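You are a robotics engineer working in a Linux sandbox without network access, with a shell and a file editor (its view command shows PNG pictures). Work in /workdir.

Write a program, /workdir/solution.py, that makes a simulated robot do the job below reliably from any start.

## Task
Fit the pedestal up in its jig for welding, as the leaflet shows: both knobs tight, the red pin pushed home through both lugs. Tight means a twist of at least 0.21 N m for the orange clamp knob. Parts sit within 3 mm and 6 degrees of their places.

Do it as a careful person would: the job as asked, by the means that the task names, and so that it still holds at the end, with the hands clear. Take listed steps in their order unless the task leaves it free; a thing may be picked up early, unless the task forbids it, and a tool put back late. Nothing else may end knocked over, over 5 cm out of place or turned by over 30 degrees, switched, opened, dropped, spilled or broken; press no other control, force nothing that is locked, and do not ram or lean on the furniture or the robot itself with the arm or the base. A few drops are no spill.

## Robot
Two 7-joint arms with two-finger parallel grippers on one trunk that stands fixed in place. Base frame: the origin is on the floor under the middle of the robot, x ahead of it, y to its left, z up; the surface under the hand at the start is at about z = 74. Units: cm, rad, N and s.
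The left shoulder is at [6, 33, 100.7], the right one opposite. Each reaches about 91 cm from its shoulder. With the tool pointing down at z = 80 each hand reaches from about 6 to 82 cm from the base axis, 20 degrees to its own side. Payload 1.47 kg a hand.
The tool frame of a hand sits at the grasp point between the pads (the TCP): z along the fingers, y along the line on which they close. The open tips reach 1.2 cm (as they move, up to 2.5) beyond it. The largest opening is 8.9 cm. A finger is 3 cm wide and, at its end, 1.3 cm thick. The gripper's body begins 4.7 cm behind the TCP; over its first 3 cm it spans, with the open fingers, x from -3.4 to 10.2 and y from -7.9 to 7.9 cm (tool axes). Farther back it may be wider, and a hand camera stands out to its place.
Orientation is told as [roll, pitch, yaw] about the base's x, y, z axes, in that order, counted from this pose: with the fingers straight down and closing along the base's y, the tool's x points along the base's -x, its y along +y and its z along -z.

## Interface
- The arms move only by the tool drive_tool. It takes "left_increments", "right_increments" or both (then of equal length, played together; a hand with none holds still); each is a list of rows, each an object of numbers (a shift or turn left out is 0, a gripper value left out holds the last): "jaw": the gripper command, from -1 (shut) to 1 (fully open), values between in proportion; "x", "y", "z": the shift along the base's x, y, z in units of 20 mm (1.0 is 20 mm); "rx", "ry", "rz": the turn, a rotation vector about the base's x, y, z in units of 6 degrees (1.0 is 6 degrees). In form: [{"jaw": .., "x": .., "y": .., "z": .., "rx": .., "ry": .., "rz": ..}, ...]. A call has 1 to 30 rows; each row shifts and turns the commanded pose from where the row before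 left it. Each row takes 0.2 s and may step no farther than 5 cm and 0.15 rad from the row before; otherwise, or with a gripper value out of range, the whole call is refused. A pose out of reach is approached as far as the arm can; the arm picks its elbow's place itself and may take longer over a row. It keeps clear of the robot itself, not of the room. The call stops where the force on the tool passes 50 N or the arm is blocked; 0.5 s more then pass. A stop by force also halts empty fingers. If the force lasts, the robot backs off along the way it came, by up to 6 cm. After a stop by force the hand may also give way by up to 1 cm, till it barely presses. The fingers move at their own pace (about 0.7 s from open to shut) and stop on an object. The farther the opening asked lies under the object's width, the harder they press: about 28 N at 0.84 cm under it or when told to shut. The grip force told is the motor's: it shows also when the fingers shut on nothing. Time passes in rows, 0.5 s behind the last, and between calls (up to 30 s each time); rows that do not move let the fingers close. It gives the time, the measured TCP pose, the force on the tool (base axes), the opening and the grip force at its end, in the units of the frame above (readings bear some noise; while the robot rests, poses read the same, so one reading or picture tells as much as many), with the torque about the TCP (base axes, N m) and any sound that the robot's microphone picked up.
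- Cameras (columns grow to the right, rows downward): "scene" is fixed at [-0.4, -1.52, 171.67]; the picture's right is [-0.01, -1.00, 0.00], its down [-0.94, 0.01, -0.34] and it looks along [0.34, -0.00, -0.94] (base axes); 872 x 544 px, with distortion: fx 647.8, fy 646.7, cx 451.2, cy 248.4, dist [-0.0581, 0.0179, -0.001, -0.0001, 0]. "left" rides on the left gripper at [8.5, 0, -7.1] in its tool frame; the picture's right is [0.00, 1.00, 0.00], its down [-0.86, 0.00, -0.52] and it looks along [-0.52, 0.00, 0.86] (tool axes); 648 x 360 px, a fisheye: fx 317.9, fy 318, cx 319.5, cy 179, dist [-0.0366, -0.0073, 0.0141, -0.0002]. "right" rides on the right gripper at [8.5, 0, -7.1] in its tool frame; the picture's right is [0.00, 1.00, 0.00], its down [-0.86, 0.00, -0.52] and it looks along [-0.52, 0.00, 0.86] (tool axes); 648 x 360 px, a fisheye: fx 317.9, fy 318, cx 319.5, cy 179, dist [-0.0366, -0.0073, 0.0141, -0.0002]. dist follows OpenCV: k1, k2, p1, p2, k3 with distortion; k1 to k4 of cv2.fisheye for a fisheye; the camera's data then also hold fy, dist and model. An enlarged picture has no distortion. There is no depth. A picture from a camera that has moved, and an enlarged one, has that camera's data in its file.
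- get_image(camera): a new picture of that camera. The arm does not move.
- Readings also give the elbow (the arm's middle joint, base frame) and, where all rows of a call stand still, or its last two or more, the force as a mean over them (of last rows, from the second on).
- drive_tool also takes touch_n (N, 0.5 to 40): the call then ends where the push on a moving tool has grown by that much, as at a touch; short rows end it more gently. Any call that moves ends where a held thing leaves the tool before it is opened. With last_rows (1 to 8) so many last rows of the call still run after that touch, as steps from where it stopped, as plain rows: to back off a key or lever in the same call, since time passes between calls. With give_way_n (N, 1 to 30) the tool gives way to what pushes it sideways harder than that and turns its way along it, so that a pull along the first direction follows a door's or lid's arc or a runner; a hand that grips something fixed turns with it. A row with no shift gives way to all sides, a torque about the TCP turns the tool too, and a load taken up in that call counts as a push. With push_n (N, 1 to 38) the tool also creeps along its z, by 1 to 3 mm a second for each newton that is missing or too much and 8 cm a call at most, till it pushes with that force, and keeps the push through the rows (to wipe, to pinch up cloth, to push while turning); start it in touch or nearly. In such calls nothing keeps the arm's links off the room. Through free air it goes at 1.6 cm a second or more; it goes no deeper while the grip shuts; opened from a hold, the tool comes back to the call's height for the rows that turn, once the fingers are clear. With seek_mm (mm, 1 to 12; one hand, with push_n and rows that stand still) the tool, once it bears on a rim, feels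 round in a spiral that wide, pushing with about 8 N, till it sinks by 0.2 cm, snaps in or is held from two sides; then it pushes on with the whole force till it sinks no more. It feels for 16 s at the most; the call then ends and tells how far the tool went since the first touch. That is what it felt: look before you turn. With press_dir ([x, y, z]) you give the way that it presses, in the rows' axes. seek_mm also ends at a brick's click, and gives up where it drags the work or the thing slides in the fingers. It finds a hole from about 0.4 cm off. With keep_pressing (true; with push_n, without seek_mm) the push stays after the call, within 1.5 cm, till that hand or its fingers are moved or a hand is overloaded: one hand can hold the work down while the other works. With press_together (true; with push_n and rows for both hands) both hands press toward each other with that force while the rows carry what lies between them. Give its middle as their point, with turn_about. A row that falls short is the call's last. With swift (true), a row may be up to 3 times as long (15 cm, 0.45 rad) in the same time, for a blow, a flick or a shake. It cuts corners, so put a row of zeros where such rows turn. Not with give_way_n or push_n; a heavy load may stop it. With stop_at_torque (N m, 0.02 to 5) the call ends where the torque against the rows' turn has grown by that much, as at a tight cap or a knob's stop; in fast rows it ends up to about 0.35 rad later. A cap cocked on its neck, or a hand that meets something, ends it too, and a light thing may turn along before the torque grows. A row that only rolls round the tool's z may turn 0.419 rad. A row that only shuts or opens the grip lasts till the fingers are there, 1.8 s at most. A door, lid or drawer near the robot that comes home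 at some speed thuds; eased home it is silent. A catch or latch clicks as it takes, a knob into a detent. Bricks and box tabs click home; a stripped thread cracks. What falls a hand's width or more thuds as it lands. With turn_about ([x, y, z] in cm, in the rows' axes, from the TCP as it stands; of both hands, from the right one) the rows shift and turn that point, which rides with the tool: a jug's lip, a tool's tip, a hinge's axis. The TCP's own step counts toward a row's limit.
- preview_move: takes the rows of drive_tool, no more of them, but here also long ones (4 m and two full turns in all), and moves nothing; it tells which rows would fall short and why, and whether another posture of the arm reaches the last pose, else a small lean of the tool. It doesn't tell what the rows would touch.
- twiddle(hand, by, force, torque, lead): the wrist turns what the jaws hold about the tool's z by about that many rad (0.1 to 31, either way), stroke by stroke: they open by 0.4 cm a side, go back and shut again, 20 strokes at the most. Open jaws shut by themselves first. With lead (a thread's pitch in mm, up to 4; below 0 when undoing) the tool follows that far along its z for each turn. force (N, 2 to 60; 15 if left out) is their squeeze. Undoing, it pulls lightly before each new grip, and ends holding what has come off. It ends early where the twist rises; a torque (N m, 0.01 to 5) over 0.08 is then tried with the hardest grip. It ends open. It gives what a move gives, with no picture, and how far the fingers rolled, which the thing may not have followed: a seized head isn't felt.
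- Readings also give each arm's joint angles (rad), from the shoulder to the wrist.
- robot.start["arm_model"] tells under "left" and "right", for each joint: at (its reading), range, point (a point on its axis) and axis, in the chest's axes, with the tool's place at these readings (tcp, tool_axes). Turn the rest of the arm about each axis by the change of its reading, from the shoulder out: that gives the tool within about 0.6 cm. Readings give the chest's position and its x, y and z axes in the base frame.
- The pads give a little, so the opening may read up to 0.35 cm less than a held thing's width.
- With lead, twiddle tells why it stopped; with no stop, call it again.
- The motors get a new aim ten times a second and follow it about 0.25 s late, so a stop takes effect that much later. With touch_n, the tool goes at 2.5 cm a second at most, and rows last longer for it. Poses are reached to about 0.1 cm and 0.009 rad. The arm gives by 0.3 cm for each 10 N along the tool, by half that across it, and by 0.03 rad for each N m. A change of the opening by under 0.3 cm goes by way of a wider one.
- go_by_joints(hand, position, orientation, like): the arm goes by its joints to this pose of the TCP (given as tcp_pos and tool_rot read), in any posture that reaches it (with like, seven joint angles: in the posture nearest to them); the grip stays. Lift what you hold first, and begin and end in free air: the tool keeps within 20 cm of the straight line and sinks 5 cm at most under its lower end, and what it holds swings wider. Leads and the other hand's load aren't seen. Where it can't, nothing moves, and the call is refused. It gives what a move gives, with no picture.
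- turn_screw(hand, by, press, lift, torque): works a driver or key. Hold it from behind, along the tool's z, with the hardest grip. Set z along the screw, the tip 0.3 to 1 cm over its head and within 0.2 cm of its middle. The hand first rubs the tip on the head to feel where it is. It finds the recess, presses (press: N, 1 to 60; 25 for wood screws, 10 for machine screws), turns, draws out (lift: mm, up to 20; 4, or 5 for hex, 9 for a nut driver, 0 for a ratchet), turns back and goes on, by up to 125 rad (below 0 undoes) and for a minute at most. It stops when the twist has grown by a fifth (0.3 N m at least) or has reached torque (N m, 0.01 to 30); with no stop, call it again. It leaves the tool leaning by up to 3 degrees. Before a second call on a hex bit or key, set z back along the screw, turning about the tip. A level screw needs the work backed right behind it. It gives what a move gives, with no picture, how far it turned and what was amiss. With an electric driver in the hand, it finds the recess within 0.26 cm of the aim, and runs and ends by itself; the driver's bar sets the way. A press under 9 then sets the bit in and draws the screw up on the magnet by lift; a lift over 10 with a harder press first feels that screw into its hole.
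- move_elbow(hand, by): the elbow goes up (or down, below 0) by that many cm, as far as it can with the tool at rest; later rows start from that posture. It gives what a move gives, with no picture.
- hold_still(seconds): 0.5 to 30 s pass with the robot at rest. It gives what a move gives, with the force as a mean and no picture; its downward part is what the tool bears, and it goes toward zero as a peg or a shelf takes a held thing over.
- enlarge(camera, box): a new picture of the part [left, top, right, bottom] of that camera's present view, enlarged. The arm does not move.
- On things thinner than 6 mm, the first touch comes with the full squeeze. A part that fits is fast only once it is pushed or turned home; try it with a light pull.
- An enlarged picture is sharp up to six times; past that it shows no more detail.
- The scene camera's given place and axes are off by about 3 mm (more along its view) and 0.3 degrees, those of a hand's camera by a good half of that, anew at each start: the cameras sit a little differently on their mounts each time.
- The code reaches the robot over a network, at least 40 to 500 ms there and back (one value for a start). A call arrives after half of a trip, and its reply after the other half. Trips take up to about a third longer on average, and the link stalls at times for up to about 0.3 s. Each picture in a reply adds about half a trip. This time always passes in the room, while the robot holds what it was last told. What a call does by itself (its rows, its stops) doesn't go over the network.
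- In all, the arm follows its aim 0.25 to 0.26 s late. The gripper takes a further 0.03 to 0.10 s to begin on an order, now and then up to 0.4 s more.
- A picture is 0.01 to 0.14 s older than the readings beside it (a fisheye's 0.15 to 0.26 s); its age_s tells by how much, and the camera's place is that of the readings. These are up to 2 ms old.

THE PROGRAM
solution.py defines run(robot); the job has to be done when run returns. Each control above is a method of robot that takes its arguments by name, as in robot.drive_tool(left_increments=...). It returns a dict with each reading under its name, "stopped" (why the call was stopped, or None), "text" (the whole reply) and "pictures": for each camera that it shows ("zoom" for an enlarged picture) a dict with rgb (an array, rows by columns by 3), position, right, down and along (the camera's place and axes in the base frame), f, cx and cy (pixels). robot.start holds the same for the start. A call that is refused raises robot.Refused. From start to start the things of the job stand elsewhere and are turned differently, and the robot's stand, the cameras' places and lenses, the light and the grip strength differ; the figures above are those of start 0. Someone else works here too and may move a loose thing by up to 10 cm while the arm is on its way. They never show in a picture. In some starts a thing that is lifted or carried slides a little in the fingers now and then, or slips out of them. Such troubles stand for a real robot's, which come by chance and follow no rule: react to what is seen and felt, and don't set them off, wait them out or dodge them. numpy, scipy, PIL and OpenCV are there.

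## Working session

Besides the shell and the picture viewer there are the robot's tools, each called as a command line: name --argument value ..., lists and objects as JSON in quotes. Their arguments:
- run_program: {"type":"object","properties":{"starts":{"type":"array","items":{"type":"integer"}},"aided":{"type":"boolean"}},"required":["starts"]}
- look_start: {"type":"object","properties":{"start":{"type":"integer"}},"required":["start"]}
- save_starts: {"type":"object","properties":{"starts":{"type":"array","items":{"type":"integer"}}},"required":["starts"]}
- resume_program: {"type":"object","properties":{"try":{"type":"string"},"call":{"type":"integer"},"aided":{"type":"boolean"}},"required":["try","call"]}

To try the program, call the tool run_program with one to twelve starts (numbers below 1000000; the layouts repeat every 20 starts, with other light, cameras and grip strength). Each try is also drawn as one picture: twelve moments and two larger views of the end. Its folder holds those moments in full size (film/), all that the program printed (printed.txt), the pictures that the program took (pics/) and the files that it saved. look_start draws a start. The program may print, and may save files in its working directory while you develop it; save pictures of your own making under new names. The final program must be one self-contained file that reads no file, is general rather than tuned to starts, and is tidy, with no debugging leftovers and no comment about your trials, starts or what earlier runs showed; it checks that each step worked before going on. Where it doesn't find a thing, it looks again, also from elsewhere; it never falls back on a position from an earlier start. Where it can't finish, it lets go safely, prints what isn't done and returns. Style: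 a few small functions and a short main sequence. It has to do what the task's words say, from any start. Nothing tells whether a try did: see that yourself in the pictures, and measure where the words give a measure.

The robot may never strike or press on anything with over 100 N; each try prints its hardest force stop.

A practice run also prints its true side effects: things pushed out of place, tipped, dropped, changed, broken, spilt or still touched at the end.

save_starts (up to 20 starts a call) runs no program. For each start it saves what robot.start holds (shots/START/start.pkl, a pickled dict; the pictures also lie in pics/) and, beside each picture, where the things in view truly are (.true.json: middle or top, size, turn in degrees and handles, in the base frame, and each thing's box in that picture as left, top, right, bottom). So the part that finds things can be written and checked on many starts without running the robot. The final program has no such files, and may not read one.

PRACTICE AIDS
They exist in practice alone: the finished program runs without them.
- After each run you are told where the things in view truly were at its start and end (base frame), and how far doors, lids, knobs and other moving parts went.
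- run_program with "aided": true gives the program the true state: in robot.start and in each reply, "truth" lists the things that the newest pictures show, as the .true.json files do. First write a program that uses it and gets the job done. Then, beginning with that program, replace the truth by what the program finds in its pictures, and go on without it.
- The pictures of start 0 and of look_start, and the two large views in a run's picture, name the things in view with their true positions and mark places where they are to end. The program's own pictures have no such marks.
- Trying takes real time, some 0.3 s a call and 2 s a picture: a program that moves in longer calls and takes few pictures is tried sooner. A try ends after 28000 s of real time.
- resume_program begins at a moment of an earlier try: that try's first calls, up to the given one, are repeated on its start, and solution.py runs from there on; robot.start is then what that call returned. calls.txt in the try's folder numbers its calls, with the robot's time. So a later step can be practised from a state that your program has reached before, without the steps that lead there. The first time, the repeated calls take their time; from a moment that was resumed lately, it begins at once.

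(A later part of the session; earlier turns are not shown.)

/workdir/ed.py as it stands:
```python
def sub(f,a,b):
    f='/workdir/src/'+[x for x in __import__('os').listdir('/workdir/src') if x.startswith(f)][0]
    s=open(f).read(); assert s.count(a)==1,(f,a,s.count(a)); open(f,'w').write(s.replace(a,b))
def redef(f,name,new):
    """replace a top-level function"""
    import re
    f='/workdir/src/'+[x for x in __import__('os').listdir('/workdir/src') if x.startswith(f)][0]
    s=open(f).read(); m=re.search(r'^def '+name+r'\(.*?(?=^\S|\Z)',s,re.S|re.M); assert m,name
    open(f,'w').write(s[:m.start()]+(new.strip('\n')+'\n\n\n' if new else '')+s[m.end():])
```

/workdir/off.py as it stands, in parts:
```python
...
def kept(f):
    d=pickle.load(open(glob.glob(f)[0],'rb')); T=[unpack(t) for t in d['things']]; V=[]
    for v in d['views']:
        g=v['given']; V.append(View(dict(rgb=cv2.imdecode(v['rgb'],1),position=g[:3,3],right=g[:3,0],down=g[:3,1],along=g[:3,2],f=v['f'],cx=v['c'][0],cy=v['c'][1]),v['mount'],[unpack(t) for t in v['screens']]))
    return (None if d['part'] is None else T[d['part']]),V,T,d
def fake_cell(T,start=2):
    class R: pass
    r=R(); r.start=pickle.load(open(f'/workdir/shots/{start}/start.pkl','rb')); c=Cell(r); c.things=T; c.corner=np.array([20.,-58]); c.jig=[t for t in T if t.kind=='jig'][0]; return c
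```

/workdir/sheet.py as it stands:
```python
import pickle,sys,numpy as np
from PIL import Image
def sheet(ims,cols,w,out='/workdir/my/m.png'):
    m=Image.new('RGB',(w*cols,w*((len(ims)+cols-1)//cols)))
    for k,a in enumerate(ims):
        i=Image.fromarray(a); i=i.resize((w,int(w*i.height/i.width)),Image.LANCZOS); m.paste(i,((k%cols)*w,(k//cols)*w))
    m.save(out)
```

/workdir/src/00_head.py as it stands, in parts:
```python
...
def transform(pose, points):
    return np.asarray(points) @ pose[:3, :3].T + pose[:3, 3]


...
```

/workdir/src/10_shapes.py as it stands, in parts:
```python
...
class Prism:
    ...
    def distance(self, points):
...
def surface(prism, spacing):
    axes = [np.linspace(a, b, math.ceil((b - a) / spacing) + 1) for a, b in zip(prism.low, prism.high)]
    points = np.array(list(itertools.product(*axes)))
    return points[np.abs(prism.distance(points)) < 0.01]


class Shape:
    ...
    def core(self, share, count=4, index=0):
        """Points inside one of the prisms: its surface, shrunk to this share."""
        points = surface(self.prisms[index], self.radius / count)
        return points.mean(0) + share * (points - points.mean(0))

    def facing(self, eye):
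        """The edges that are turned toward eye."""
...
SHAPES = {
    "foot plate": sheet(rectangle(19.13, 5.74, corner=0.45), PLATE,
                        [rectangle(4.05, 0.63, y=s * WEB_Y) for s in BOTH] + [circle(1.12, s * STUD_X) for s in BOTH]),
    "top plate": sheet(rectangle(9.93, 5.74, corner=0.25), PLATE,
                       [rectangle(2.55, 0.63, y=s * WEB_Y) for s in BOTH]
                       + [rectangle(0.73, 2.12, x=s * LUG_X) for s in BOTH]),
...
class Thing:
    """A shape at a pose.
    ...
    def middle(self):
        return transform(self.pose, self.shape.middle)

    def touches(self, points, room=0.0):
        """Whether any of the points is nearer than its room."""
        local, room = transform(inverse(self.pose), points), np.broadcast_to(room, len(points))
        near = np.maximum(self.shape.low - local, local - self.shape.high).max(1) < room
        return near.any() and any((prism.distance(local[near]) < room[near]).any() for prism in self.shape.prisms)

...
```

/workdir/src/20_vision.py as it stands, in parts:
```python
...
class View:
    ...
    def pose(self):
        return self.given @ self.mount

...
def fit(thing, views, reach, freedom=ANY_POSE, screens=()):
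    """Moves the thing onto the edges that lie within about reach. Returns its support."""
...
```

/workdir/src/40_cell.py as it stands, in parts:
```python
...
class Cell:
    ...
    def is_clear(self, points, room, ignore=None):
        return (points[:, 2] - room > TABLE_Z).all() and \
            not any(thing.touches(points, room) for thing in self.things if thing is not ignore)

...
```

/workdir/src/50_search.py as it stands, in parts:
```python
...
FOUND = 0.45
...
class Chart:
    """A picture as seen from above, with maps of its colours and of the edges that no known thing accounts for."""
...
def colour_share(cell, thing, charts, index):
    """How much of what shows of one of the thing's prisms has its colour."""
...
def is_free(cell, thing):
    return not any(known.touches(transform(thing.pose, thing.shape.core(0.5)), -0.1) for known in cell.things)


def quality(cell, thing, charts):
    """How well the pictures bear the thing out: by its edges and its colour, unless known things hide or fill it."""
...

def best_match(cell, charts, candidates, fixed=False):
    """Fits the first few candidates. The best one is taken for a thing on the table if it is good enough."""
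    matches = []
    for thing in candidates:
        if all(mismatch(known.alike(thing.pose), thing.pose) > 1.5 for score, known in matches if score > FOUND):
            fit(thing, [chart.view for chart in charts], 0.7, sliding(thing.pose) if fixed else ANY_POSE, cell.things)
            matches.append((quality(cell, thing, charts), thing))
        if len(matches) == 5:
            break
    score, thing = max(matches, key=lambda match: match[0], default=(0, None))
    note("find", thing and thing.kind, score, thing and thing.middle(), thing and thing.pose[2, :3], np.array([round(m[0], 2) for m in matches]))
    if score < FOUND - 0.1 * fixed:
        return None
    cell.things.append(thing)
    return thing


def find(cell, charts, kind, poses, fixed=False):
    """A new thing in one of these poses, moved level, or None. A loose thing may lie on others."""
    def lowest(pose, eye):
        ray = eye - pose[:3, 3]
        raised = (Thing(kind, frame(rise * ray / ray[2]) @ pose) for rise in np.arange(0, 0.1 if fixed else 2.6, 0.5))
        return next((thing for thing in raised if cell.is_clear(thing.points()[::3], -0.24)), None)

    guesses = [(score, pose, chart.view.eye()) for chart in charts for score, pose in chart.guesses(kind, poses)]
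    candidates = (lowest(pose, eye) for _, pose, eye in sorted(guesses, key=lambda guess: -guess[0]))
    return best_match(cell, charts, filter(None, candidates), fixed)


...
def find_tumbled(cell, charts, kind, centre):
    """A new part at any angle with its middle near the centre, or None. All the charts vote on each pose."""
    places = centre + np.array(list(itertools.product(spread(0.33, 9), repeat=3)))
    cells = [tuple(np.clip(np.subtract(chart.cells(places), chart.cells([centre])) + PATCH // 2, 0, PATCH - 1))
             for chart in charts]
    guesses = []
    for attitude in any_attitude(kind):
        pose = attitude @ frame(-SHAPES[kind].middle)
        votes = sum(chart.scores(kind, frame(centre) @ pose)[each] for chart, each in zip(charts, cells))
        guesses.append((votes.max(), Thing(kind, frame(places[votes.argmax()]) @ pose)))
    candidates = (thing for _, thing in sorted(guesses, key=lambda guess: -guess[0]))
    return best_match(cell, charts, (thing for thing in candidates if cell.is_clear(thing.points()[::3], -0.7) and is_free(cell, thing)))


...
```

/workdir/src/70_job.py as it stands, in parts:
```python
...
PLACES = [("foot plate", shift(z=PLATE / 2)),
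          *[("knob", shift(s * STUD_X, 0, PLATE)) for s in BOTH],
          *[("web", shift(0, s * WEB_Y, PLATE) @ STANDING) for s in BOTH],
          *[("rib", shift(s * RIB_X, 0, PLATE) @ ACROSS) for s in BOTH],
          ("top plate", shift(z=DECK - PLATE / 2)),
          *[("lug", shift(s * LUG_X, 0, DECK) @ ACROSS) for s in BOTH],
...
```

```bash
cd /workdir && cat src/65_pick.py
```

```text
# ---------------------------------------------------------------- picking a part up

SEEN, APART = 0.45, 12.0


def heading_of(pose):
    return tool_angles(pose)[2]


def view_radius(part):
    return part.shape.radius + 1.5


def fit_at_rest(cell, part, views, reach):
    """Fits a loose part. One that lies about level is set level on what is under it. Returns its support."""
    seen = fit(part, views, reach, screens=cell.things)
    upward = part.pose[2, :3]
    vertical = np.abs(upward) == np.abs(upward).max()
    middle = frame(part.middle())
    level = middle @ frame(axes=tipping(part.pose[:3, :3] @ (upward * vertical), Z)) @ inverse(middle) @ part.pose
    points = transform(level, part.shape.edges[:, :3])
    rises = [rise for rise in np.arange(-0.6, 0.5, 0.02) if cell.is_clear(points + rise * Z, -0.12, part)]
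    if np.abs(points - part.points())[:, 2].max() > 0.17 or not rises or rises[0] == -0.6:
        part.pose = shift(z=max(TABLE_Z - part.points()[:, 2].min(), 0)) @ part.pose
        return seen
    part.pose = shift(z=rises[0] + 0.11) @ level
    return fit(part, views, 0.15, sliding(part.pose), cell.things)


def locate(cell, arm, part, heading):
    """Measures a loose part from two sides, or from four if these leave a doubt. Returns the pictures."""
    arm.set_opening(OPEN)
    views = []
    for changes in ((-1.1, 1.1), (2.6, 0)):
        views += [go_and_look(cell, arm, part.middle(), view_radius(part), heading + change, 0.6) for change in changes]
        seen = fit_at_rest(cell, part, views, 0.6)
        note("located", part.kind, part.middle(), seen)
        keep(cell, "loc", part, views)
        if seen > SEEN + 0.1 * (len(views) == 2):
            return views
    raise Lost(part, f"the {part.kind} is not where it was")


def find_again(cell, part):
    """Searches for a lost part, starting from where it would land if it fell straight down."""
    if part in cell.things:
        cell.things.remove(part)
        while cell.is_clear(part.points()[::3] - 0.5 * Z, 0.05):
            part.pose = shift(z=-0.5) @ part.pose
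        search(cell, part.kind, part.middle())


def slides(cell, part):
    """The ways in which the part can be slid over the table, those that end with most room round it first."""
    points, others = part.points()[::4] + 0.1 * Z, [thing for thing in cell.things if thing is not part]
    options = []
    for heading in ROUND:
        for distance in range(1, 25):
            way = distance * heading[:3, 0]
            if (part.middle() + way)[0] < cell.corner[0] + 3 or any(thing.touches(points + way, -0.1) for thing in others):
                break
            crowding = sum(any(thing.touches(some + way, 2.0) for thing in others) for some in np.array_split(points, 8))
            options.append((crowding + 0.05 * abs(distance - 6) + 8 * (distance < 2), way))
    return [way for _, way in sorted(options, key=lambda option: option[0])]


def drag_free(cell, arm, part):
    """Presses the shut fingertips on a part that is hemmed in and drags it out."""
    above = np.r_[part.middle()[:2], part.points()[:, 2].max() + tip_reach(0)]
    tools = sorted((tool_pose(above, (0, 0, heading)) for heading in spread(QUARTER / 2, 4)), key=lambda tool: mismatch(tool, arm.pose))
    for way, tool in itertools.product(slides(cell, part)[:40], tools):
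        path = line(tool, frame(way) @ tool, 1.5)
        if all(cell.posture(arm, pose) is not None and cell.hand_is_clear(pose, 0, part) for pose in [tool] + path[::-1]) \
                and try_travel(cell, arm, tool @ shift(z=-APPROACH)):
            arm.set_opening(0)
            arm.move(tool @ shift(z=part.shape.radius), 0.5, touch_n=3)
            arm.drive([arm.aim] * 4 + line(arm.aim, frame(way) @ arm.aim, max(0.3, np.linalg.norm(way) / 25)), push_n=8)
            note("dragged", way, arm.pose[:3, 3], arm.readings[arm.hand + "_force"])
            arm.aim = arm.pose
            arm.move(arm.aim @ shift(z=-APPROACH), 1.0)
            arm.set_opening(OPEN)
            part.pose = frame(way) @ part.pose
            return
    raise Trouble(f"there is no room to grasp the {part.kind}")


def take(part, grasp):
    """Comes in from over the grasp and shuts the fingers on the part."""
    arm, grip, tool = grasp
    note("grasp", arm.hand, grip.cost, tool_angles(tool))
    arm.set_opening(grip.width + GAP)
    arm.move(tool @ shift(z=0.1), 0.5, touch_n=8)
    note("down", offset(tool, arm.pose))
    part.missed = True
    if offset(tool, arm.pose)[2] < -0.25:
        raise Trouble(f"the fingers met something beside the {part.kind}")
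    arm.set_opening(max(grip.width - 1.0, 0))
    note("shut", arm.width, offset(tool, arm.pose))
    if abs(arm.width - grip.width) > 0.35:
        raise Trouble(f"the fingers missed the {part.kind}")
    part.missed = False
    arm.load, arm.grip = part, grip._replace(pose=grip.pose @ twist(offset(tool, arm.pose) * (1, 0, 1, 0, 1, 0)))
    arm.origin = part.alike(tool @ inverse(grip.pose))


def release(arm, back=APPROACH):
    arm.load = None
    arm.set_opening(min(arm.width + GAP, OPEN))
    arm.move(arm.aim @ shift(z=-back), 1.0, touch_n=15)
    arm.set_opening(OPEN)


def open_ground(cell, part):
    """Places on the table between the arms, those with most room round them first."""
    others = [thing for thing in cell.things if thing is not part]
    places = itertools.product(cell.corner[0] + np.arange(6, 30, 3), range(-27, 13, 3), [TABLE_Z])
    return sorted(np.array(list(places)), key=lambda place: abs(place[1]) / 20 + sum(
        any(thing.touches(place[None], room) for thing in others) for room in range(1, 8)))


def room_for(cell, arm):
    """Poses on open ground in which the held part can be set down, in reach of both hands.

    A part that cannot be laid down with its grip is stood at a slant, from which it sinks flat.
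    """
    part, grip = arm.load, arm.grip.pose
    attitude = next((attitude for attitude in ATTITUDES.get(part.kind, UPRIGHT) if (attitude @ grip)[2, 2] < -0.85),
                    DOWN @ turn(X, 0.45) @ inverse(grip))
    for place, heading in itertools.product(open_ground(cell, part), ROUND[::6]):
        points = transform(heading @ attitude, part.shape.edges[:, :3])
        way = place - np.r_[points[:, :2].mean(0), points[:, 2].min()]
        pose, points = frame(way) @ heading @ attitude, points + way
        if points[:, 0].min() > cell.corner[0] + 1.5 and cell.is_clear(points + 1.1 * Z, 1.0, part) \
                and grip_is_clear(cell, part, shift(z=0.5) @ pose @ grip, arm.grip.width) \
                and all(cell.posture(each, pose @ grip) is not None for each in cell.arms):
            yield pose


def put_back(cell, arm):
    """Sets the held part down where it was taken from, or else on open ground."""
    for pose in itertools.chain([] if arm.origin is None else [arm.origin], room_for(cell, arm)):
        if try_travel(cell, arm, shift(z=2.5) @ pose @ arm.grip.pose):
            arm.move(shift(z=-0.2) @ pose @ arm.grip.pose, 0.25, touch_n=6)
            return release(arm)
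    raise Trouble(f"there is no room to set the {arm.load.kind} down")


def measure_load(cell, arm, views):
    """Finds how the part sits in the fingers, where it may have slid."""
    part, axes, before = arm.load, np.abs(arm.grip.pose[:3, :3]), arm.load.pose
    seen = fit(part, views, 0.8, np.r_[axes @ (1.6, 0.05, 1.6), axes @ (0.05 + 0.02 * arm.grip.width, 0.8, 0.02)], cell.things)
    note("in hand", part.kind, offset(before, part.pose), seen)
    keep(cell, "held", part, views)
    if seen < SEEN - 0.1:
        part.pose = before
    arm.grip = arm.grip._replace(pose=inverse(part.pose) @ arm.pose)


def hands_pass(first, second):
    """Whether two hands with these grips on one part can each open and draw back beside the other."""
    for still, moving in ((first, second), (second, first)):
        body, (_, points, room) = Thing("gripper", still.pose, gripper(still.width)[0]), gripper(moving.width + GAP)
        if any(body.touches(transform(moving.pose @ shift(z=-back), points), 0.1 - 0.6 * room) for back in (0, 2, 5)):
            return False
    return True


def meetings(cell, giver, taker):
    """Poses over open ground in which the giver can offer its load, each with the taker's grip."""
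    part, places, options = giver.load, open_ground(cell, giver.load), []
    choices = [grip._replace(pose=symmetry @ grip.pose) for grip in sorted(grips(part.kind), key=lambda grip: grip.cost)[:3]
               for symmetry in SYMMETRIES[part.kind][::6 if part.kind == "knob" else 1]]
    for grip in [grip for grip in choices if hands_pass(giver.grip, grip)]:
        facing = frame(axes=tipping((giver.grip.pose - grip.pose)[:3, 2], -giver.side * Y)) @ frame(-part.shape.middle)
        for (rank, place), height, yaw, roll in itertools.product(enumerate(places[:15:2] + places[15::12]), (7, 11, 16),
                                                                  spread(0.5, 1), ROUND[::2]):
            pose = frame(place + height * Z) @ turn(Z, yaw) @ STANDING @ roll @ inverse(STANDING) @ facing
            steepness = -max((pose @ each.pose)[2, 2] for each in (giver.grip, grip))
            if steepness > -0.1:
                options.append((grip.cost + 0.1 * rank + 0.1 * height + abs(yaw) - 3 * steepness, pose, grip))
    for _, pose, grip in sorted(options, key=lambda option: option[0]):
        tools = [(arm, pose @ each.pose @ shift(z=-back), each.width + GAP)
                 for arm, each in ((giver, giver.grip), (taker, grip)) for back in (0, APART)]
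        if all(cell.hand_is_clear(tool, width, part, 1.0) and cell.posture(arm, tool) is not None for arm, tool, width in tools):
            yield pose, grip


def hand_over(cell, giver, taker):
    """Passes the giver's load to the taker, in a grip that suits its seat. False if the hands cannot meet."""
    part = giver.load
    for pose, grip in itertools.islice(meetings(cell, giver, taker), 12):
        note("meeting", pose[:3, 3], tool_angles(pose @ giver.grip.pose), tool_angles(pose @ grip.pose))
        if try_travel(cell, giver, pose @ giver.grip.pose) and try_travel(cell, taker, pose @ grip.pose @ shift(z=-APART)):
            break
    else:
        return False
    measure_load(cell, giver, [cell.look(arm, part.middle(), view_radius(part)) for arm in cell.arms])
    taker.set_opening(grip.width + GAP)
    try:
        taker.move(part.pose @ grip.pose @ shift(z=-APPROACH), 1.0)
        take(part, Grasp(taker, grip, part.pose @ grip.pose))
    finally:
        release(giver if taker.load else taker, APART)
    taker.origin = None
    return True


def examine(cell, part, seat):
    """Measures a loose part with the arm that is likely to take it. Returns that arm and the pictures."""
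    grasp = next(itertools.chain(grasps(cell, part, seat, cell.arms), lifts(cell, part, cell.arms)), None)
    arm = grasp.arm if grasp else cell.arms[int(part.middle()[1] > 0)]
    return arm, locate(cell, arm, part, heading_of(grasp.tool if grasp else arm.pose))


def seize(cell, part, views, choices):
    """Takes the part with the best of the choices, after a last look from over it. Returns the arm that holds it."""
    arm = go_over(cell, part, choices(cell.arms)).arm
    views = views + [cell.look(arm, part.middle(), view_radius(part))]
    fit_at_rest(cell, part, views, 0.15)
    note("over", part.kind, part.middle(), support(part, views[-1:], cell.things))
    keep(cell, "pick", part, views)
    if support(part, views[-1:], cell.things) < SEEN - 0.1:
        raise Lost(part, f"the {part.kind} is not where it was")
    take(part, go_over(cell, part, choices([arm])))
    return arm


def pick_up(cell, arm, part, seat, views):
    """Gets the part into a grip that suits its seat. Returns the arm that holds it.

    A part that has fallen over goes from the left hand to the right one. One that is hemmed in, or a lying sheet
    that the fingers missed, is first dragged into the open.
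    """
    right, left = cell.arms
    for _ in range(4):
        if part.missed and SYMMETRIES[part.kind] is not ROUND and abs(part.pose[2, 2]) > 0.85:
            part.missed = False
            drag_free(cell, arm, part)
        elif next(grasps(cell, part, seat, cell.arms), None):
            return seize(cell, part, views, functools.partial(grasps, cell, part, seat))
        elif next(lifts(cell, part, cell.arms), None):
            arm = seize(cell, part, views, functools.partial(lifts, cell, part))
            arm.origin = None
            if arm is left and hand_over(cell, left, right):
                return right
            put_back(cell, arm)
        else:
            drag_free(cell, arm, part)
        arm, views = examine(cell, part, seat)
    raise Trouble(f"there is no way to grasp the {part.kind}")
```

```bash
cd /workdir && cat src/70_job.py; cat build.py; cat s.sh n.sh off.py
```

```text
# ---------------------------------------------------------------- putting a part in its place

DECK = 2 * PLATE + WEB_HEIGHT
PLACES = [("foot plate", shift(z=PLATE / 2)),
          *[("knob", shift(s * STUD_X, 0, PLATE)) for s in BOTH],
          *[("web", shift(0, s * WEB_Y, PLATE) @ STANDING) for s in BOTH],
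          *[("rib", shift(s * RIB_X, 0, PLATE) @ ACROSS) for s in BOTH],
          ("top plate", shift(z=DECK - PLATE / 2)),
          *[("lug", shift(s * LUG_X, 0, DECK) @ ACROSS) for s in BOTH],
          ("pin", shift(-LUG_X - 0.3, 0, DECK + EYE_HEIGHT) @ turn(Y, -QUARTER))]
RESTS_ON = {"web": "foot plate", "rib": "web", "top plate": "web", "lug": "top plate", "pin": "lug"}
# How far out of its seat a part first meets others, and how far out it is left for screwing or pressing home.
ENGAGEMENT = {"foot plate": STUD_HEIGHT, "knob": STUD_HEIGHT - PLATE, "web": TAB, "rib": WEB_HEIGHT,
              "top plate": TAB, "lug": TAB, "pin": PIN_LENGTH}
LEFT_OUT = {"knob": 1.1, "pin": 0.9}
TIGHT_TORQUE, SEATED, PLAY, UPRIGHT_ANGLE = 0.3, 0.28, 0.35, 0.1


def seat_for(cell, kind, place):
    """Where the part belongs, going by the measured poses of the parts that take it."""
    design = cell.jig.pose @ place
    errors = [offset(design, thing.pose @ inverse(thing.place) @ place)
              for thing in cell.fitted() if thing.kind == RESTS_ON.get(kind)]
    return design @ twist(np.mean(errors, 0)) if errors else design


def way_out(cell, kind):
    """Axes whose z is the direction in which a part leaves its seat."""
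    return (cell.jig.pose @ turn(Y, -QUARTER * (kind == "pin")))[:3, :3]


def standing_out(cell, part, seat):
    return (part.pose - seat)[:3, 3] @ way_out(cell, part.kind)[:, 2]


def sits(cell, part, seat, out=0.0):
    """Whether the part is in its seat, or in line with it and at most this far out."""
    *aside, along = (part.pose - seat)[:3, 3] @ way_out(cell, part.kind)
    tilt = offset(seat, part.alike(seat))[3:5 if SYMMETRIES[part.kind] is ROUND else 6]
    note("sits", part.kind, np.r_[aside, along], tilt)
    return -SEATED < along < out + SEATED and math.hypot(*aside) < PLAY and np.linalg.norm(tilt) < UPRIGHT_ANGLE


def watch(cell, arm, part):
    """Pictures of a part at the jig from the hand that works and from the other one."""
    observer = cell.other(arm)
    go_to_view(cell, observer, transform(cell.jig.pose, (0, 0, 5)), -0.8 * observer.side, 0.95, 36.0, True)
    return [cell.look(each, part.middle(), view_radius(part)) for each in (observer, arm)]


def hover(cell, arm, seat, out):
    """Holds the part in line with its seat, this far out, and measures it there. Returns its pose in the seat."""
    part = arm.load
    for above in (3.0, 0.0):
        pose = seating(cell, arm, part, arm.grip, seat, slack=0.3)
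        if pose is None:
            raise Trouble(f"the {part.kind} cannot be set down with this grip")
        travel(cell, arm, frame(out * way_out(cell, part.kind)[:, 2] + above * Z) @ pose @ arm.grip.pose)
        measure_load(cell, arm, watch(cell, arm, part))
    return pose


def lower(cell, arm, seat):
    """Lowers the load into its seat, feeling round for the way in where it bears on a rim. Whether it got there."""
    part, left_out = arm.load, LEFT_OUT.get(arm.load.kind, 0)
    stopped = arm.move(shift(z=0.8 * left_out - 0.1 - standing_out(cell, part, seat)) @ arm.aim, 0.25, touch_n=8)
    note("lowered", (part.pose - seat)[:3, 3], stopped and stopped[:30], arm.readings[arm.hand + "_force"], arm.readings[arm.hand + "_ft_torque"])
    if part.kind == "foot plate" and standing_out(cell, part, seat) < STUD_HEIGHT / 2:
        return True
    if standing_out(cell, part, seat) > left_out + 0.2:
        arm.drive([arm.aim] * 2, push_n=8, seek_mm=3, press_dir=[0, 0, -1])
        arm.aim = arm.pose
        note("sought", (part.pose - seat)[:3, 3], arm.readings["text"][-400:])
    measure_load(cell, arm, watch(cell, arm, part))
    return sits(cell, part, seat, left_out)


def slide_pin(cell, arm, seat, unloaded, end):
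    """Slides the pin in short steps till it stands out by end. False if it jams.

    It is steered to ride lightly on the floor of the eyes, so that it neither lifts nor cocks a lug.
    """
    axes, way, jams = way_out(cell, "pin"), np.sign(end - standing_out(cell, arm.load, seat)), 0
    for _ in range(30):
        out, force = standing_out(cell, arm.load, seat), (arm.mean_force() - unloaded) @ axes
        note("pin", round(out, 2), force.round(1))
        if way * (out - end) > -0.06:
            return True
        jammed = abs(force[2]) > 3.5
        jams += jammed
        if jams > 2:
            break
        aside = np.clip(0.025 * (force[:2] - (1.5 * (out < PIN_LENGTH - 0.7), 0)), -0.06, 0.06)
        step = way * (-0.5 if jammed else min(0.5, abs(out - end)))
        arm.move(frame(axes @ (*aside, step)) @ arm.aim, 0.125, touch_n=6)
    return False


def thread_pin(cell, arm, seat):
    """Slides the pin through both eyes. False if it jammed and was drawn out again."""
    unloaded = arm.mean_force()
    for _ in range(2):
        if not slide_pin(cell, arm, seat, unloaded, 0.2):
            break
        measure_load(cell, arm, watch(cell, arm, arm.load))
        if standing_out(cell, arm.load, seat) < 0.5:
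            return True
    if slide_pin(cell, arm, seat, unloaded, PIN_LENGTH + 0.3):
        return False
    release(arm)
    raise Trouble("the pin is stuck")


def insert(cell, arm, seat):
    """Feels the held part into its seat. If it does not get there it is drawn back, measured and tried anew."""
    part, way, clear = arm.load, way_out(cell, arm.load.kind)[:, 2], ENGAGEMENT[arm.load.kind]
    for _ in range(4):
        tool = hover(cell, arm, seat, clear + 1.2) @ arm.grip.pose
        arm.move(frame(way * (clear + 1.2)) @ tool, 0.7)
        arm.move(frame(way * (clear + 0.3)) @ tool, 0.5, touch_n=8)
        if (thread_pin if part.kind == "pin" else lower)(cell, arm, seat):
            return
        arm.move(frame(way * (clear + 1.2 - standing_out(cell, part, seat))) @ arm.aim, 0.3)
    raise Trouble(f"the {part.kind} does not go into its place")


def tighten(arm):
    arm.load = None
    for _ in range(5):
        reply = arm.call("twiddle", hand=arm.hand, by=31.0, force=15.0, torque=TIGHT_TORQUE, lead=PITCH_MM)
        arm.aim = arm.pose
        note("twiddle", reply["stopped"], reply["fingers rolled"], arm.pose[:3, 3])
        if "twist" in (reply["stopped"] or ""):
            return
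    raise Trouble("the knob does not get tight")


def measure_placed(cell, arm, part):
    views = watch(cell, arm, part)
    seen = fit(part, views, 0.3, (0.4, 0.4, 0.4, 0.05, 0.05, 0.05), cell.things)
    note("placed", part.kind, part.middle(), seen)
    keep(cell, "placed", part, views)
    if seen < SEEN:
        raise Trouble(f"the {part.kind} does not show in its place")


def press_pin(cell, arm, pin, seat):
    """Presses the pin's head home with the side of the shut fingers."""
    way, grip = way_out(cell, "pin")[:, 2], grip_at((0.7, 0, PIN_HEAD + FINGER / 2), X, Y, 0)
    pose = seating(cell, arm, pin, grip, seat, slack=0.3)
    if pose is None:
        raise Trouble("the pin's head is out of reach")
    for depth in (0.2, 0.3, 0.4):
        start, end = (frame(way * out) @ pose @ grip.pose for out in (standing_out(cell, pin, seat) + 0.7, -depth))
        arm.set_opening(0)
        travel(cell, arm, shift(z=APPROACH) @ start)
        arm.move(start, 0.7, touch_n=6)
        stopped = arm.move(end, 0.125, touch_n=6)
        note("pressed", (arm.pose - end)[:3, 3], stopped, arm.mean_force())
        pin.pose = frame(-way * standing_out(cell, pin, seat)) @ pin.pose
        arm.drive(line(arm.aim, start, 0.5) + line(start, shift(z=APPROACH) @ start, 1.0))
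        arm.set_opening(OPEN)
        measure_placed(cell, arm, pin)
        if standing_out(cell, pin, seat) < 0.1:
            return


# ---------------------------------------------------------------- the job

MAX_SETBACKS = 12


def clear_jig(cell):
    """Sets the parts that lie on the jig, in the foot plate's way, down on open ground."""
    room = Thing("room", cell.jig.pose, Shape(block((-11, -5.5, -1), (11, 5.5, 10))))
    for kind, place in PLACES[1:]:
        for part in cell.loose(kind):
            if room.touches(part.points()):
                arm, views = examine(cell, part, cell.jig.pose @ place)
                arm = pick_up(cell, arm, part, cell.jig.pose @ place, views)
                arm.origin = None
                put_back(cell, arm)


def fit_part(cell, kind, place):
    seat = seat_for(cell, kind, place)
    part = min(cell.loose(kind), key=lambda thing: math.dist(thing.middle(), seat[:3, 3]), default=None) or search(cell, kind)
    arm, views = examine(cell, part, seat)
    engaged = sits(cell, part, seat, LEFT_OUT.get(kind, 0))
    if kind == "knob" or not engaged:
        arm = pick_up(cell, arm, part, seat, views)
        if not engaged:
            insert(cell, arm, seat)
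        if kind == "knob":
            tighten(arm)
            part.pose = seat
        release(arm)
        measure_placed(cell, arm, part)
    if kind == "pin":
        press_pin(cell, arm, part, seat)
    if not sits(cell, part, seat):
        raise Trouble(f"the {kind} does not sit in its place")
    part.pose, part.place = part.alike(seat), place


def inspect(cell):
    """Checks the pedestal from the top down, as far as a layer that holds. Parts out of place count as loose again."""
    middle = transform(cell.jig.pose, (0, 0, 4))
    views = [go_and_look(cell, arm, middle, 12, arm.side * heading, slant, 30.0) for arm in cell.arms
             for heading, slant in ((-0.7, 0.85), (-2.3, 0.6))]
    keep(cell, "inspect", None, views)
    for kind in reversed(ENGAGEMENT):
        layer = [part for part in cell.fitted() if part.kind == kind]
        for part in layer:
            seen = fit(part, views, 0.3, (0.4, 0.4, 0.4, 0.05, 0.05, 0.05), cell.things)
            note("inspected", kind, seen)
            if seen < SEEN - 0.1 or not sits(cell, part, seat_for(cell, kind, part.place)):
                part.place = None
        if any(part.place is not None for part in layer):
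            return


def free_hands(cell):
    """Puts back what is held, and draws the hands away from whatever they are near."""
    for arm in sorted(cell.arms, key=lambda arm: arm.load is not None):
        if arm.load:
            put_back(cell, arm)
        elif not passes(cell, arm, arm.pose):
            release(arm)


def still_to_fit(cell):
    return [(kind, place) for kind, place in PLACES if not any(part.place is place for part in cell.things)]


def assemble(cell):
    """Fits the parts in the leaflet's order, and takes stock after each setback and at the end."""
    setback = None
    for _ in range(MAX_SETBACKS):
        try:
            if setback:
                free_hands(cell)
            if isinstance(setback, Lost):
                find_again(cell, setback.part)
            if not cell.fitted():
                clear_jig(cell)
            elif setback:
                inspect(cell)
            while still_to_fit(cell):
                fit_part(cell, *still_to_fit(cell)[0])
            inspect(cell)
            if not still_to_fit(cell):
                return
            setback = None
        except Trouble as trouble:
            note("SETBACK", trouble)
            setback = trouble
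    raise setback or Trouble("parts do not stay in their places")


def run(robot):
    cell = Cell(robot)
    try:
        survey(cell)
        assemble(cell)
    except (Trouble, robot.Refused) as trouble:
        print(f"Stopped: {trouble}. Not fitted: {', '.join(kind for kind, _ in still_to_fit(cell))}.")
    with contextlib.suppress(Trouble, robot.Refused):
        free_hands(cell)
    for arm in cell.arms:
        with contextlib.suppress(Trouble, robot.Refused):
            park(cell, arm)
"""build.py [final] [key=value ...]"""
import glob,re,sys
src=''.join(open(f).read() for f in sorted(glob.glob('/workdir/src/[0-9]*.py')))
if 'final' in sys.argv:
    src=''.join(l for l in src.splitlines(True) if not re.match(r'\s*(note|keep)\(',l))
else:
    opt={a.split('=')[0]:eval(a.split('=')[1]) if a.split('=')[1][0].isdigit() and not a.startswith('run') else a.split('=')[1] for a in sys.argv[1:]}
    if 'run' in opt:
        d=glob.glob(f"/workdir/runs/{opt['run']}*")[0]; opt['resume']=f"{d}/state_{opt['part']:02d}.pkl"
        opt['call']=int([l for l in open(d+'/notes.txt') if l.rstrip().endswith(f"checkpoint {opt['part']}")][0].split()[0][1:]); print(d,opt['call'])
    src+=f'\nOPTIONS = {opt!r}\n'+open('/workdir/hooks.py').read()+(open('/workdir/'+opt['exp']).read() if 'exp' in opt else '')
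open('/workdir/solution.py','w').write(src); compile(src,'solution.py','exec')
#!/bin/bash
# s.sh RUN : setbacks and oddities
for f in /workdir/runs/$1*/notes.txt; do echo "== $(basename $(dirname $f))"; grep -E "SETBACK|EXC|dragged|meeting|sought|refused|pressed" $f | sed -E 's/  */ /g; s/\[ /[/g; s/ c[0-9]+//' | cut -c1-${2:-100}; done
#!/bin/bash
# n.sh RUN [egrep-exclude]
for f in /workdir/runs/$1*/notes.txt; do echo "== $(basename $(dirname $f))"; grep -Ev " (${2:-drive|travel|checkpoint}) " $f | sed 's/  */ /g; s/\[ /[/g' | cut -c1-${3:-220}; done
import pickle,glob,time
from sheet import sheet as contact
exec(''.join(open(f).read() for f in sorted(glob.glob('/workdir/src/[0-9]*.py'))))
np.set_printoptions(precision=3,suppress=True,linewidth=170)
def draw(view,things,screens=(),up=1,crop=None):
    im=cv2.resize(view.rgb,None,fx=up,fy=up,interpolation=cv2.INTER_CUBIC)
    allp=[]
    for t in things:
        e=sights(t,[view],screens)[0][1]; p,px,d,n=view.contour(t.pose,e); _,_,g,w,s=view.match(t.pose,e,.03)
        ok=w*np.exp(-.5*(g/np.hypot(.04,.7*s))**2)>.5; allp.append(px)
        for (u,v),o in zip((px+.5)*up-.5,ok): cv2.circle(im,(int(u*16),int(v*16)),14,(0,255,0) if o else (255,0,255),-1,cv2.LINE_AA,4)
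    if crop and len(allp[0]):
        p=np.vstack(allp)*up; c=(p.min(0)+p.max(0))/2; r=int((p.max(0)-p.min(0)).max()/2*crop)
        im=cv2.getRectSubPix(im,(2*r,2*r),tuple(map(float,c)))
    return im
def note(*a): pass
def keep(*a): pass
def unpack(d):
    t=Thing(d['kind'],d['pose'],d['box'] and Shape(*[block(*b) for b in d['box']])); t.place=d['place']; return t
def kept(f):
    d=pickle.load(open(glob.glob(f)[0],'rb')); T=[unpack(t) for t in d['things']]; V=[]
    for v in d['views']:
        g=v['given']; V.append(View(dict(rgb=cv2.imdecode(v['rgb'],1),position=g[:3,3],right=g[:3,0],down=g[:3,1],along=g[:3,2],f=v['f'],cx=v['c'][0],cy=v['c'][1]),v['mount'],[unpack(t) for t in v['screens']]))
    return (None if d['part'] is None else T[d['part']]),V,T,d
def fake_cell(T,start=2):
    class R: pass
    r=R(); r.start=pickle.load(open(f'/workdir/shots/{start}/start.pkl','rb')); c=Cell(r); c.things=T; c.corner=np.array([20.,-58]); c.jig=[t for t in T if t.kind=='jig'][0]; return c
```

```bash
cd /workdir && cat > t37.py <<'EOF'
import off,sys
from off import *
off.note=lambda *a: print(*a)
p,V,T,d=kept('runs/030_start35/k082*'); cell=fake_cell(T); cell.corner=cell.jig.pose[:2,3]-(17,44.7)
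print([(t.kind,t.middle().round(2)) for t in T if t.place is not None or t.kind=='top plate'])
charts=[Chart(cell,v) for v in V]
th=Thing('top plate',cell.jig.pose@PLACES[7][1])
print(fit(th,V,0.5,screens=cell.things), th.middle())
print('free',is_free(cell,th),[k.kind for k in cell.things if k.touches(transform(th.pose, th.shape.core(0.5)), -0.1)])
print('colour',colour_share(cell,th,charts,0))
print(quality(cell,th,charts))
EOF
python3 t37.py; python3 t36.py; cat hooks.py
```

```text
[('web', array([38.3 , -3.04, 79.51])), ('foot plate', array([36.95, -2.99, 76.65])), ('knob', array([ 36.9 , -10.96,  78.57])), ('knob', array([36.94,  5.04, 78.58]))]
0.6913300067455183 [36.916 -3.035 82.286]
free False ['web']
colour 0.9946751863684771
0
find top plate 0.3321990664035749 [34.973 -4.325 79.295] [0.045 0.899 0.435] [0.27 0.31 0.33 0.26 0.28]
find top plate 0 [36.909 -3.04  82.28 ] [-0.002 -0.008  1.   ] [0 0 0 0 0]
find top plate 0.19526656616581767 [38.453 -2.704 76.045] [ 0.024 -0.03   0.999] [0.  0.  0.  0.  0.2]
find top plate 0.46165794409068023 [40.43  -4.802 78.187] [0.647 0.741 0.178] [0.   0.24 0.46 0.21 0.  ]

# ======== development hooks (not part of the final program)
import pickle as _pk, time as _time, os as _os
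np.set_printoptions(precision=3, suppress=True, linewidth=200)
_S = {"n": 0, "k": 0, "cell": None, "log": None}
def note(*a):
    c = _S["cell"]
    if _S["log"] is None: _S["log"] = open("notes.txt", "w")
    f = lambda x: ("%.3f" % x) if isinstance(x, float) else str(np.array(x)) if isinstance(x, (list, tuple, np.ndarray)) else str(x).replace("\n", " | ")
    print("#%d t%.0f c%.0f" % (_S["n"], c.arms[0].readings["t"] if c else 0, _time.process_time()), *map(f, a), file=_S["log"], flush=True)
def _pack(t):
    return dict(kind=t.kind, pose=t.pose.copy(), place=t.place, box=None if t.kind in SHAPES else [(p.low, p.high) for p in t.shape.prisms])
def keep(cell, tag, part, views):
    _S["k"] += 1
    d = dict(tag=tag, call=_S["n"], part=cell.things.index(part) if part in cell.things else None, things=[_pack(t) for t in cell.things], truth=cell.arms[0].readings.get("truth"),
             views=[dict(rgb=cv2.imencode(".jpg", v.rgb, [1, 97, cv2.IMWRITE_JPEG_SAMPLING_FACTOR, cv2.IMWRITE_JPEG_SAMPLING_FACTOR_444])[1], given=v.given, mount=v.mount.copy(), f=v.focal, c=v.centre, screens=[_pack(t) for t in v.screens]) for v in views])
    _pk.dump(d, open("k%03d_%s_%s.pkl" % (_S["k"], tag, part.kind.split()[0] if part else ""), "wb"))
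def checkpoint(cell, index):
    _pk.dump(dict(things=[_pack(t) for t in cell.things], mounts=[a.mount for a in cell.arms], start=_S["start"], index=index, corner=cell.corner), open("state_%02d.pkl" % index, "wb")); note("checkpoint", index)
class _Counting:
    def __init__(s, robot): s.r = robot; s.start = robot.start; s.Refused = robot.Refused
    def __getattr__(s, name):
        def call(**k):
            r = getattr(s.r, name)(**k); _S["n"] += 1; return r
        return call
_init = Cell.__init__
def _cell_init(self, robot):
    _init(self, robot); _S["cell"] = self
Cell.__init__ = _cell_init
_run = run
def run(robot):
    import traceback
    robot = _Counting(robot)
    try:
        count = [0]
        if OPTIONS.get("resume"):
            st = _pk.load(open(OPTIONS["resume"], "rb")); now = robot.start; robot.start = st["start"]; _S["start"] = st["start"]; _S["n"] = OPTIONS["call"]; count[0] = st["index"]
            def _resumed(cell):
                cell.arms[0].readings.update({k: v for k, v in now.items() if k != "pictures"}); cell.corner = st.get("corner", np.array([20., -58]))
                for a, m in zip(cell.arms, st["mounts"]): a.mount[:] = m; a.aim = a.pose
                for d in st["things"]:
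                    t = Thing(d["kind"], d["pose"], d["box"] and Shape(*[block(*b) for b in d["box"]])); cell.things.append(t)
                    if d["place"] is not None: t.place = min((p for k, p in PLACES if k == t.kind), key=lambda p: mismatch(p, d["place"]))
                    if t.kind == "jig": cell.jig = t
            globals()["survey"] = _resumed
        else:
            _S["start"] = {k: v for k, v in robot.start.items() if k != "truth"}
        del PLACES[OPTIONS.get("until", 99):]
        _fit_part = fit_part
        def _fp(cell, *a):
            checkpoint(cell, count[0]); count[0] += 1
            return _fit_part(cell, *a)
        globals()["fit_part"] = _fp
        _run(robot); note("END")
    except Exception:
        note("EXC", traceback.format_exc()[-900:]); print(traceback.format_exc()[-300:])
```

```bash
cd /workdir && cat > /tmp/e.py <<'EOF'
from ed import *
sub('10','''        points = surface(self.prisms[index], self.radius / count)
        return points.mean(0) + share * (points - points.mean(0))
''','''        points = surface(self.prisms[index], self.radius / count)
        points = points.mean(0) + share * (points - points.mean(0))
        return points[self.prisms[index].distance(points) < 0]
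''')
sub('50','def best_match(cell, charts, candidates, fixed=False):','def best_match(cell, charts, candidates, needed, fixed=False):')
sub('50','if score < FOUND - 0.1 * fixed:','if score < needed:')
sub('50','filter(None, candidates), fixed)','filter(None, candidates), FOUND - 0.1 * fixed, fixed)')
sub('50','''    return best_match(cell, charts, (thing for thing in candidates if cell.is_clear(thing.points()[::3], -0.7) and is_free(cell, thing)))
''','''    possible = (thing for thing in candidates if cell.is_clear(thing.points()[::3], -0.7) and is_free(cell, thing))
    return best_match(cell, charts, possible, FOUND + 0.05)
''')
EOF
PYTHONPATH=. python3 /tmp/e.py; python3 t37.py; python3 t36.py; python3 - <<'EOF'
from off import *
for k,s in SHAPES.items():
    if k!='leaflet': print(k,[len(s.core(a,b)) for a,b in ((0.5,4),(0.75,4),(0.8,8))])
EOF
cat t10.py t23.py; ls runs | tail -12
```

```text
[('web', array([38.3 , -3.04, 79.51])), ('foot plate', array([36.95, -2.99, 76.65])), ('knob', array([ 36.9 , -10.96,  78.57])), ('knob', array([36.94,  5.04, 78.58]))]
0.6913300067455183 [36.916 -3.035 82.286]
free True []
colour 1.0
0.6913300067455183
find top plate 0.3321990664035749 [34.973 -4.325 79.295] [0.045 0.899 0.435] [0.   0.27 0.24 0.31 0.33]
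find top plate 0.6946610443851565 [36.915 -3.039 82.289] [-0.001 -0.016  1.   ] [0.69 0.69 0.69 0.69 0.69]
foot plate [52, 64, 176]
top plate [32, 56, 208]
web [64, 56, 224]
rib [84, 80, 306]
lug [42, 42, 174]
knob [32, 32, 174]
pin [8, 8, 32]
jig [90, 90, 256]
tray [98, 98, 312]
rack [54, 54, 136]
pin rest [80, 80, 270]
import off,sys
from off import *
off.note=lambda *a: print('%.0f'%time.process_time(),*[round(float(x),2) if isinstance(x,(float,np.floating)) else x for x in a])
def test(run,show=True):
    p,V,T,d=kept(f'runs/{run}*/k001*'); _,W,_,_=kept(f'runs/{run}*/k*_jig*')
    cell=fake_cell([Thing('jig',np.eye(4))]); off.look_over_table=lambda *a:V
    L=glob.glob(f'runs/{run}*/k*leaflet*')
    if L: off.go_and_look=lambda *a:kept(L[0])[1][0]
    else: off.find_leaflet=lambda c:None
    find_jig(cell); print(cell.corner)
    for v,w in zip(V,(W[-1],W[-1],W[0],W[0])): v.mount=w.mount
    find_parts(cell,V)
    contact([draw(v,cell.things,cell.things) for v in V],2,648)
test(sys.argv[1])
import off,sys
from off import *
off.note=lambda *a: print('  %.0f'%time.process_time(),*[round(float(x),2) if isinstance(x,(float,np.floating)) else x for x in a])
ims=[]; found=[]
for f in sorted(glob.glob(f'runs/{sys.argv[1]}*/k*drop*')):
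    p,V,T,d=kept(f); T.remove(p); T+=found; cell=fake_cell(T); cell.corner=np.array([cell.jig.pose[0,3]-17,cell.jig.pose[1,3]-45])
    it=iter(V); off.go_and_look=lambda *a: next(it); cell.arms[0].set_opening=cell.arms[1].set_opening=lambda w:None
    print(p.kind); t=search_round(cell,p.kind,np.r_[p.pose[:2,3],74])
    if t:
        found.append(t); V=kept(f)[1]; ims+=[draw(v,[t],cell.things,crop=1.8,up=2) for v in V[1:3]]
contact(ims,6,300)
027_start9
028_start9
029_start10
029_start12
029_start13
029_start14
029_start7
029_start9
030_start30
030_start35
030_start36
030_start37
```

```bash
cd /workdir && (python3 t10.py 030_start36 | cut -c1-130 & python3 t23.py 024 | cut -c1-130 > /tmp/b.txt; wait; cat /tmp/b.txt); python3 build.py
```

```text
37 find jig 0.58 [ 41.798 -18.     76.31 ] [-0. -0.  1.] [0.58 0.16 0.25 0.19 0.2 ]
40 leaflet 0.19 [ 73.936 -11.518  87.25 ] -87.14
41 clutter [57. 25. 74.] [66.5 30.  74. ]
41 clutter [57.  32.5 74. ] [67. 40. 74.]
41 clutter [57.  41.5 74. ] [62.5 44.5 74. ]
[ 25. -63.]
64 find rack 0.48 [ 57.169 -13.116  74.85 ] [-0. -0.  1.] [0.48 0.38 0.37 0.37 0.32]
71 rack [np.float64(2.671269302063779), np.float64(0.5566506774230824)]
82 find tray 0.61 [41.293  6.466 74.7  ] [-0. -0.  1.] [0.61 0.33 0.61 0.28 0.35]
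105 find foot plate 0.65 [ 35.924 -17.274  75.78 ] [-0.137 -0.074  0.988] [0.64 0.64 0.64 0.65 0.33]
120 find top plate 0.7 [30.722 15.743 74.626] [0.039 0.07  0.997] [0.7  0.   0.3  0.   0.33]
126 find knob 0.67 [ 52.633 -43.174  75.473] [-0.021  0.02   1.   ] [0.63 0.67 0.18 0.63 0.31]
133 find knob 0.63 [ 35.046 -35.752  75.612] [0.002 0.034 0.999] [0.63 0.18 0.63 0.31 0.14]
140 find pin 0.55 [ 45.465 -42.132  76.285] [-0.988 -0.154 -0.01 ] [0.54 0.55 0.17 0.08 0.46]
pin
  21 find pin 0.62 [ 54.421 -27.158  75.056] [-0.995  0.088  0.051] [0.62 0.62 0.62 0.62 0.61]
lug
  55 find lug 0.7 [ 51.669 -20.943  77.706] [-0.423 -0.906  0.004] [0.7 0.7 0.7 0.7 0.7]
lug
  88 find lug 0.54 [ 55.468 -16.396  75.842] [ 0.973 -0.229  0.003] [0.54 0.54 0.54 0.28 0.54]
rib
  124 find rib 0.55 [ 60.925 -15.983  76.765] [ 0.     1.    -0.003] [0.55 0.26 0.27 0.55 0.24]
rib
  155 find rib 0.12 [ 53.319 -26.846  78.036] [0.906 0.063 0.418] [0.12 0.   0.   0.07 0.06]
  178 find rib 0.68 [ 53.897 -13.761  75.038] [-0.356 -0.004  0.935] [0.67 0.68 0.68 0.67 0.67]
web
  203 find web 0.2 [ 54.841 -19.487  75.46 ] [-0.317  0.375  0.871] [0.2 0.  0.  0.2 0. ]
  224 find web 0.27 [ 46.938 -13.329  76.088] [-0.055 -0.083  0.995] [0.27 0.   0.   0.   0.  ]
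  250 find web 0.6 [54.998 -2.112 75.29 ] [-0.091 -0.138  0.986] [0.34 0.54 0.22 0.23 0.6 ]
web
  276 find web 0.3 [74.663 -5.477 82.263] [ 0.949  0.306 -0.073] [0.21 0.3  0.27 0.25 0.22]
  301 find web 0 [62.809  1.724 73.456] [ 0.154 -0.984 -0.089] [0 0 0 0 0]
  327 find web 0.25 [64.154  2.945 78.525] [-0.808  0.241  0.538] [0.25 0.18 0.21 0.2  0.22]
  351 find web 0.27 [74.665 -5.477 82.263] [ 0.953 -0.293  0.073] [0.11 0.13 0.09 0.19 0.27]
  378 find web 0.57 [62.986  5.039 75.914] [-0.    -0.026  1.   ] [0.56 0.56 0.56 0.57 0.56]
```

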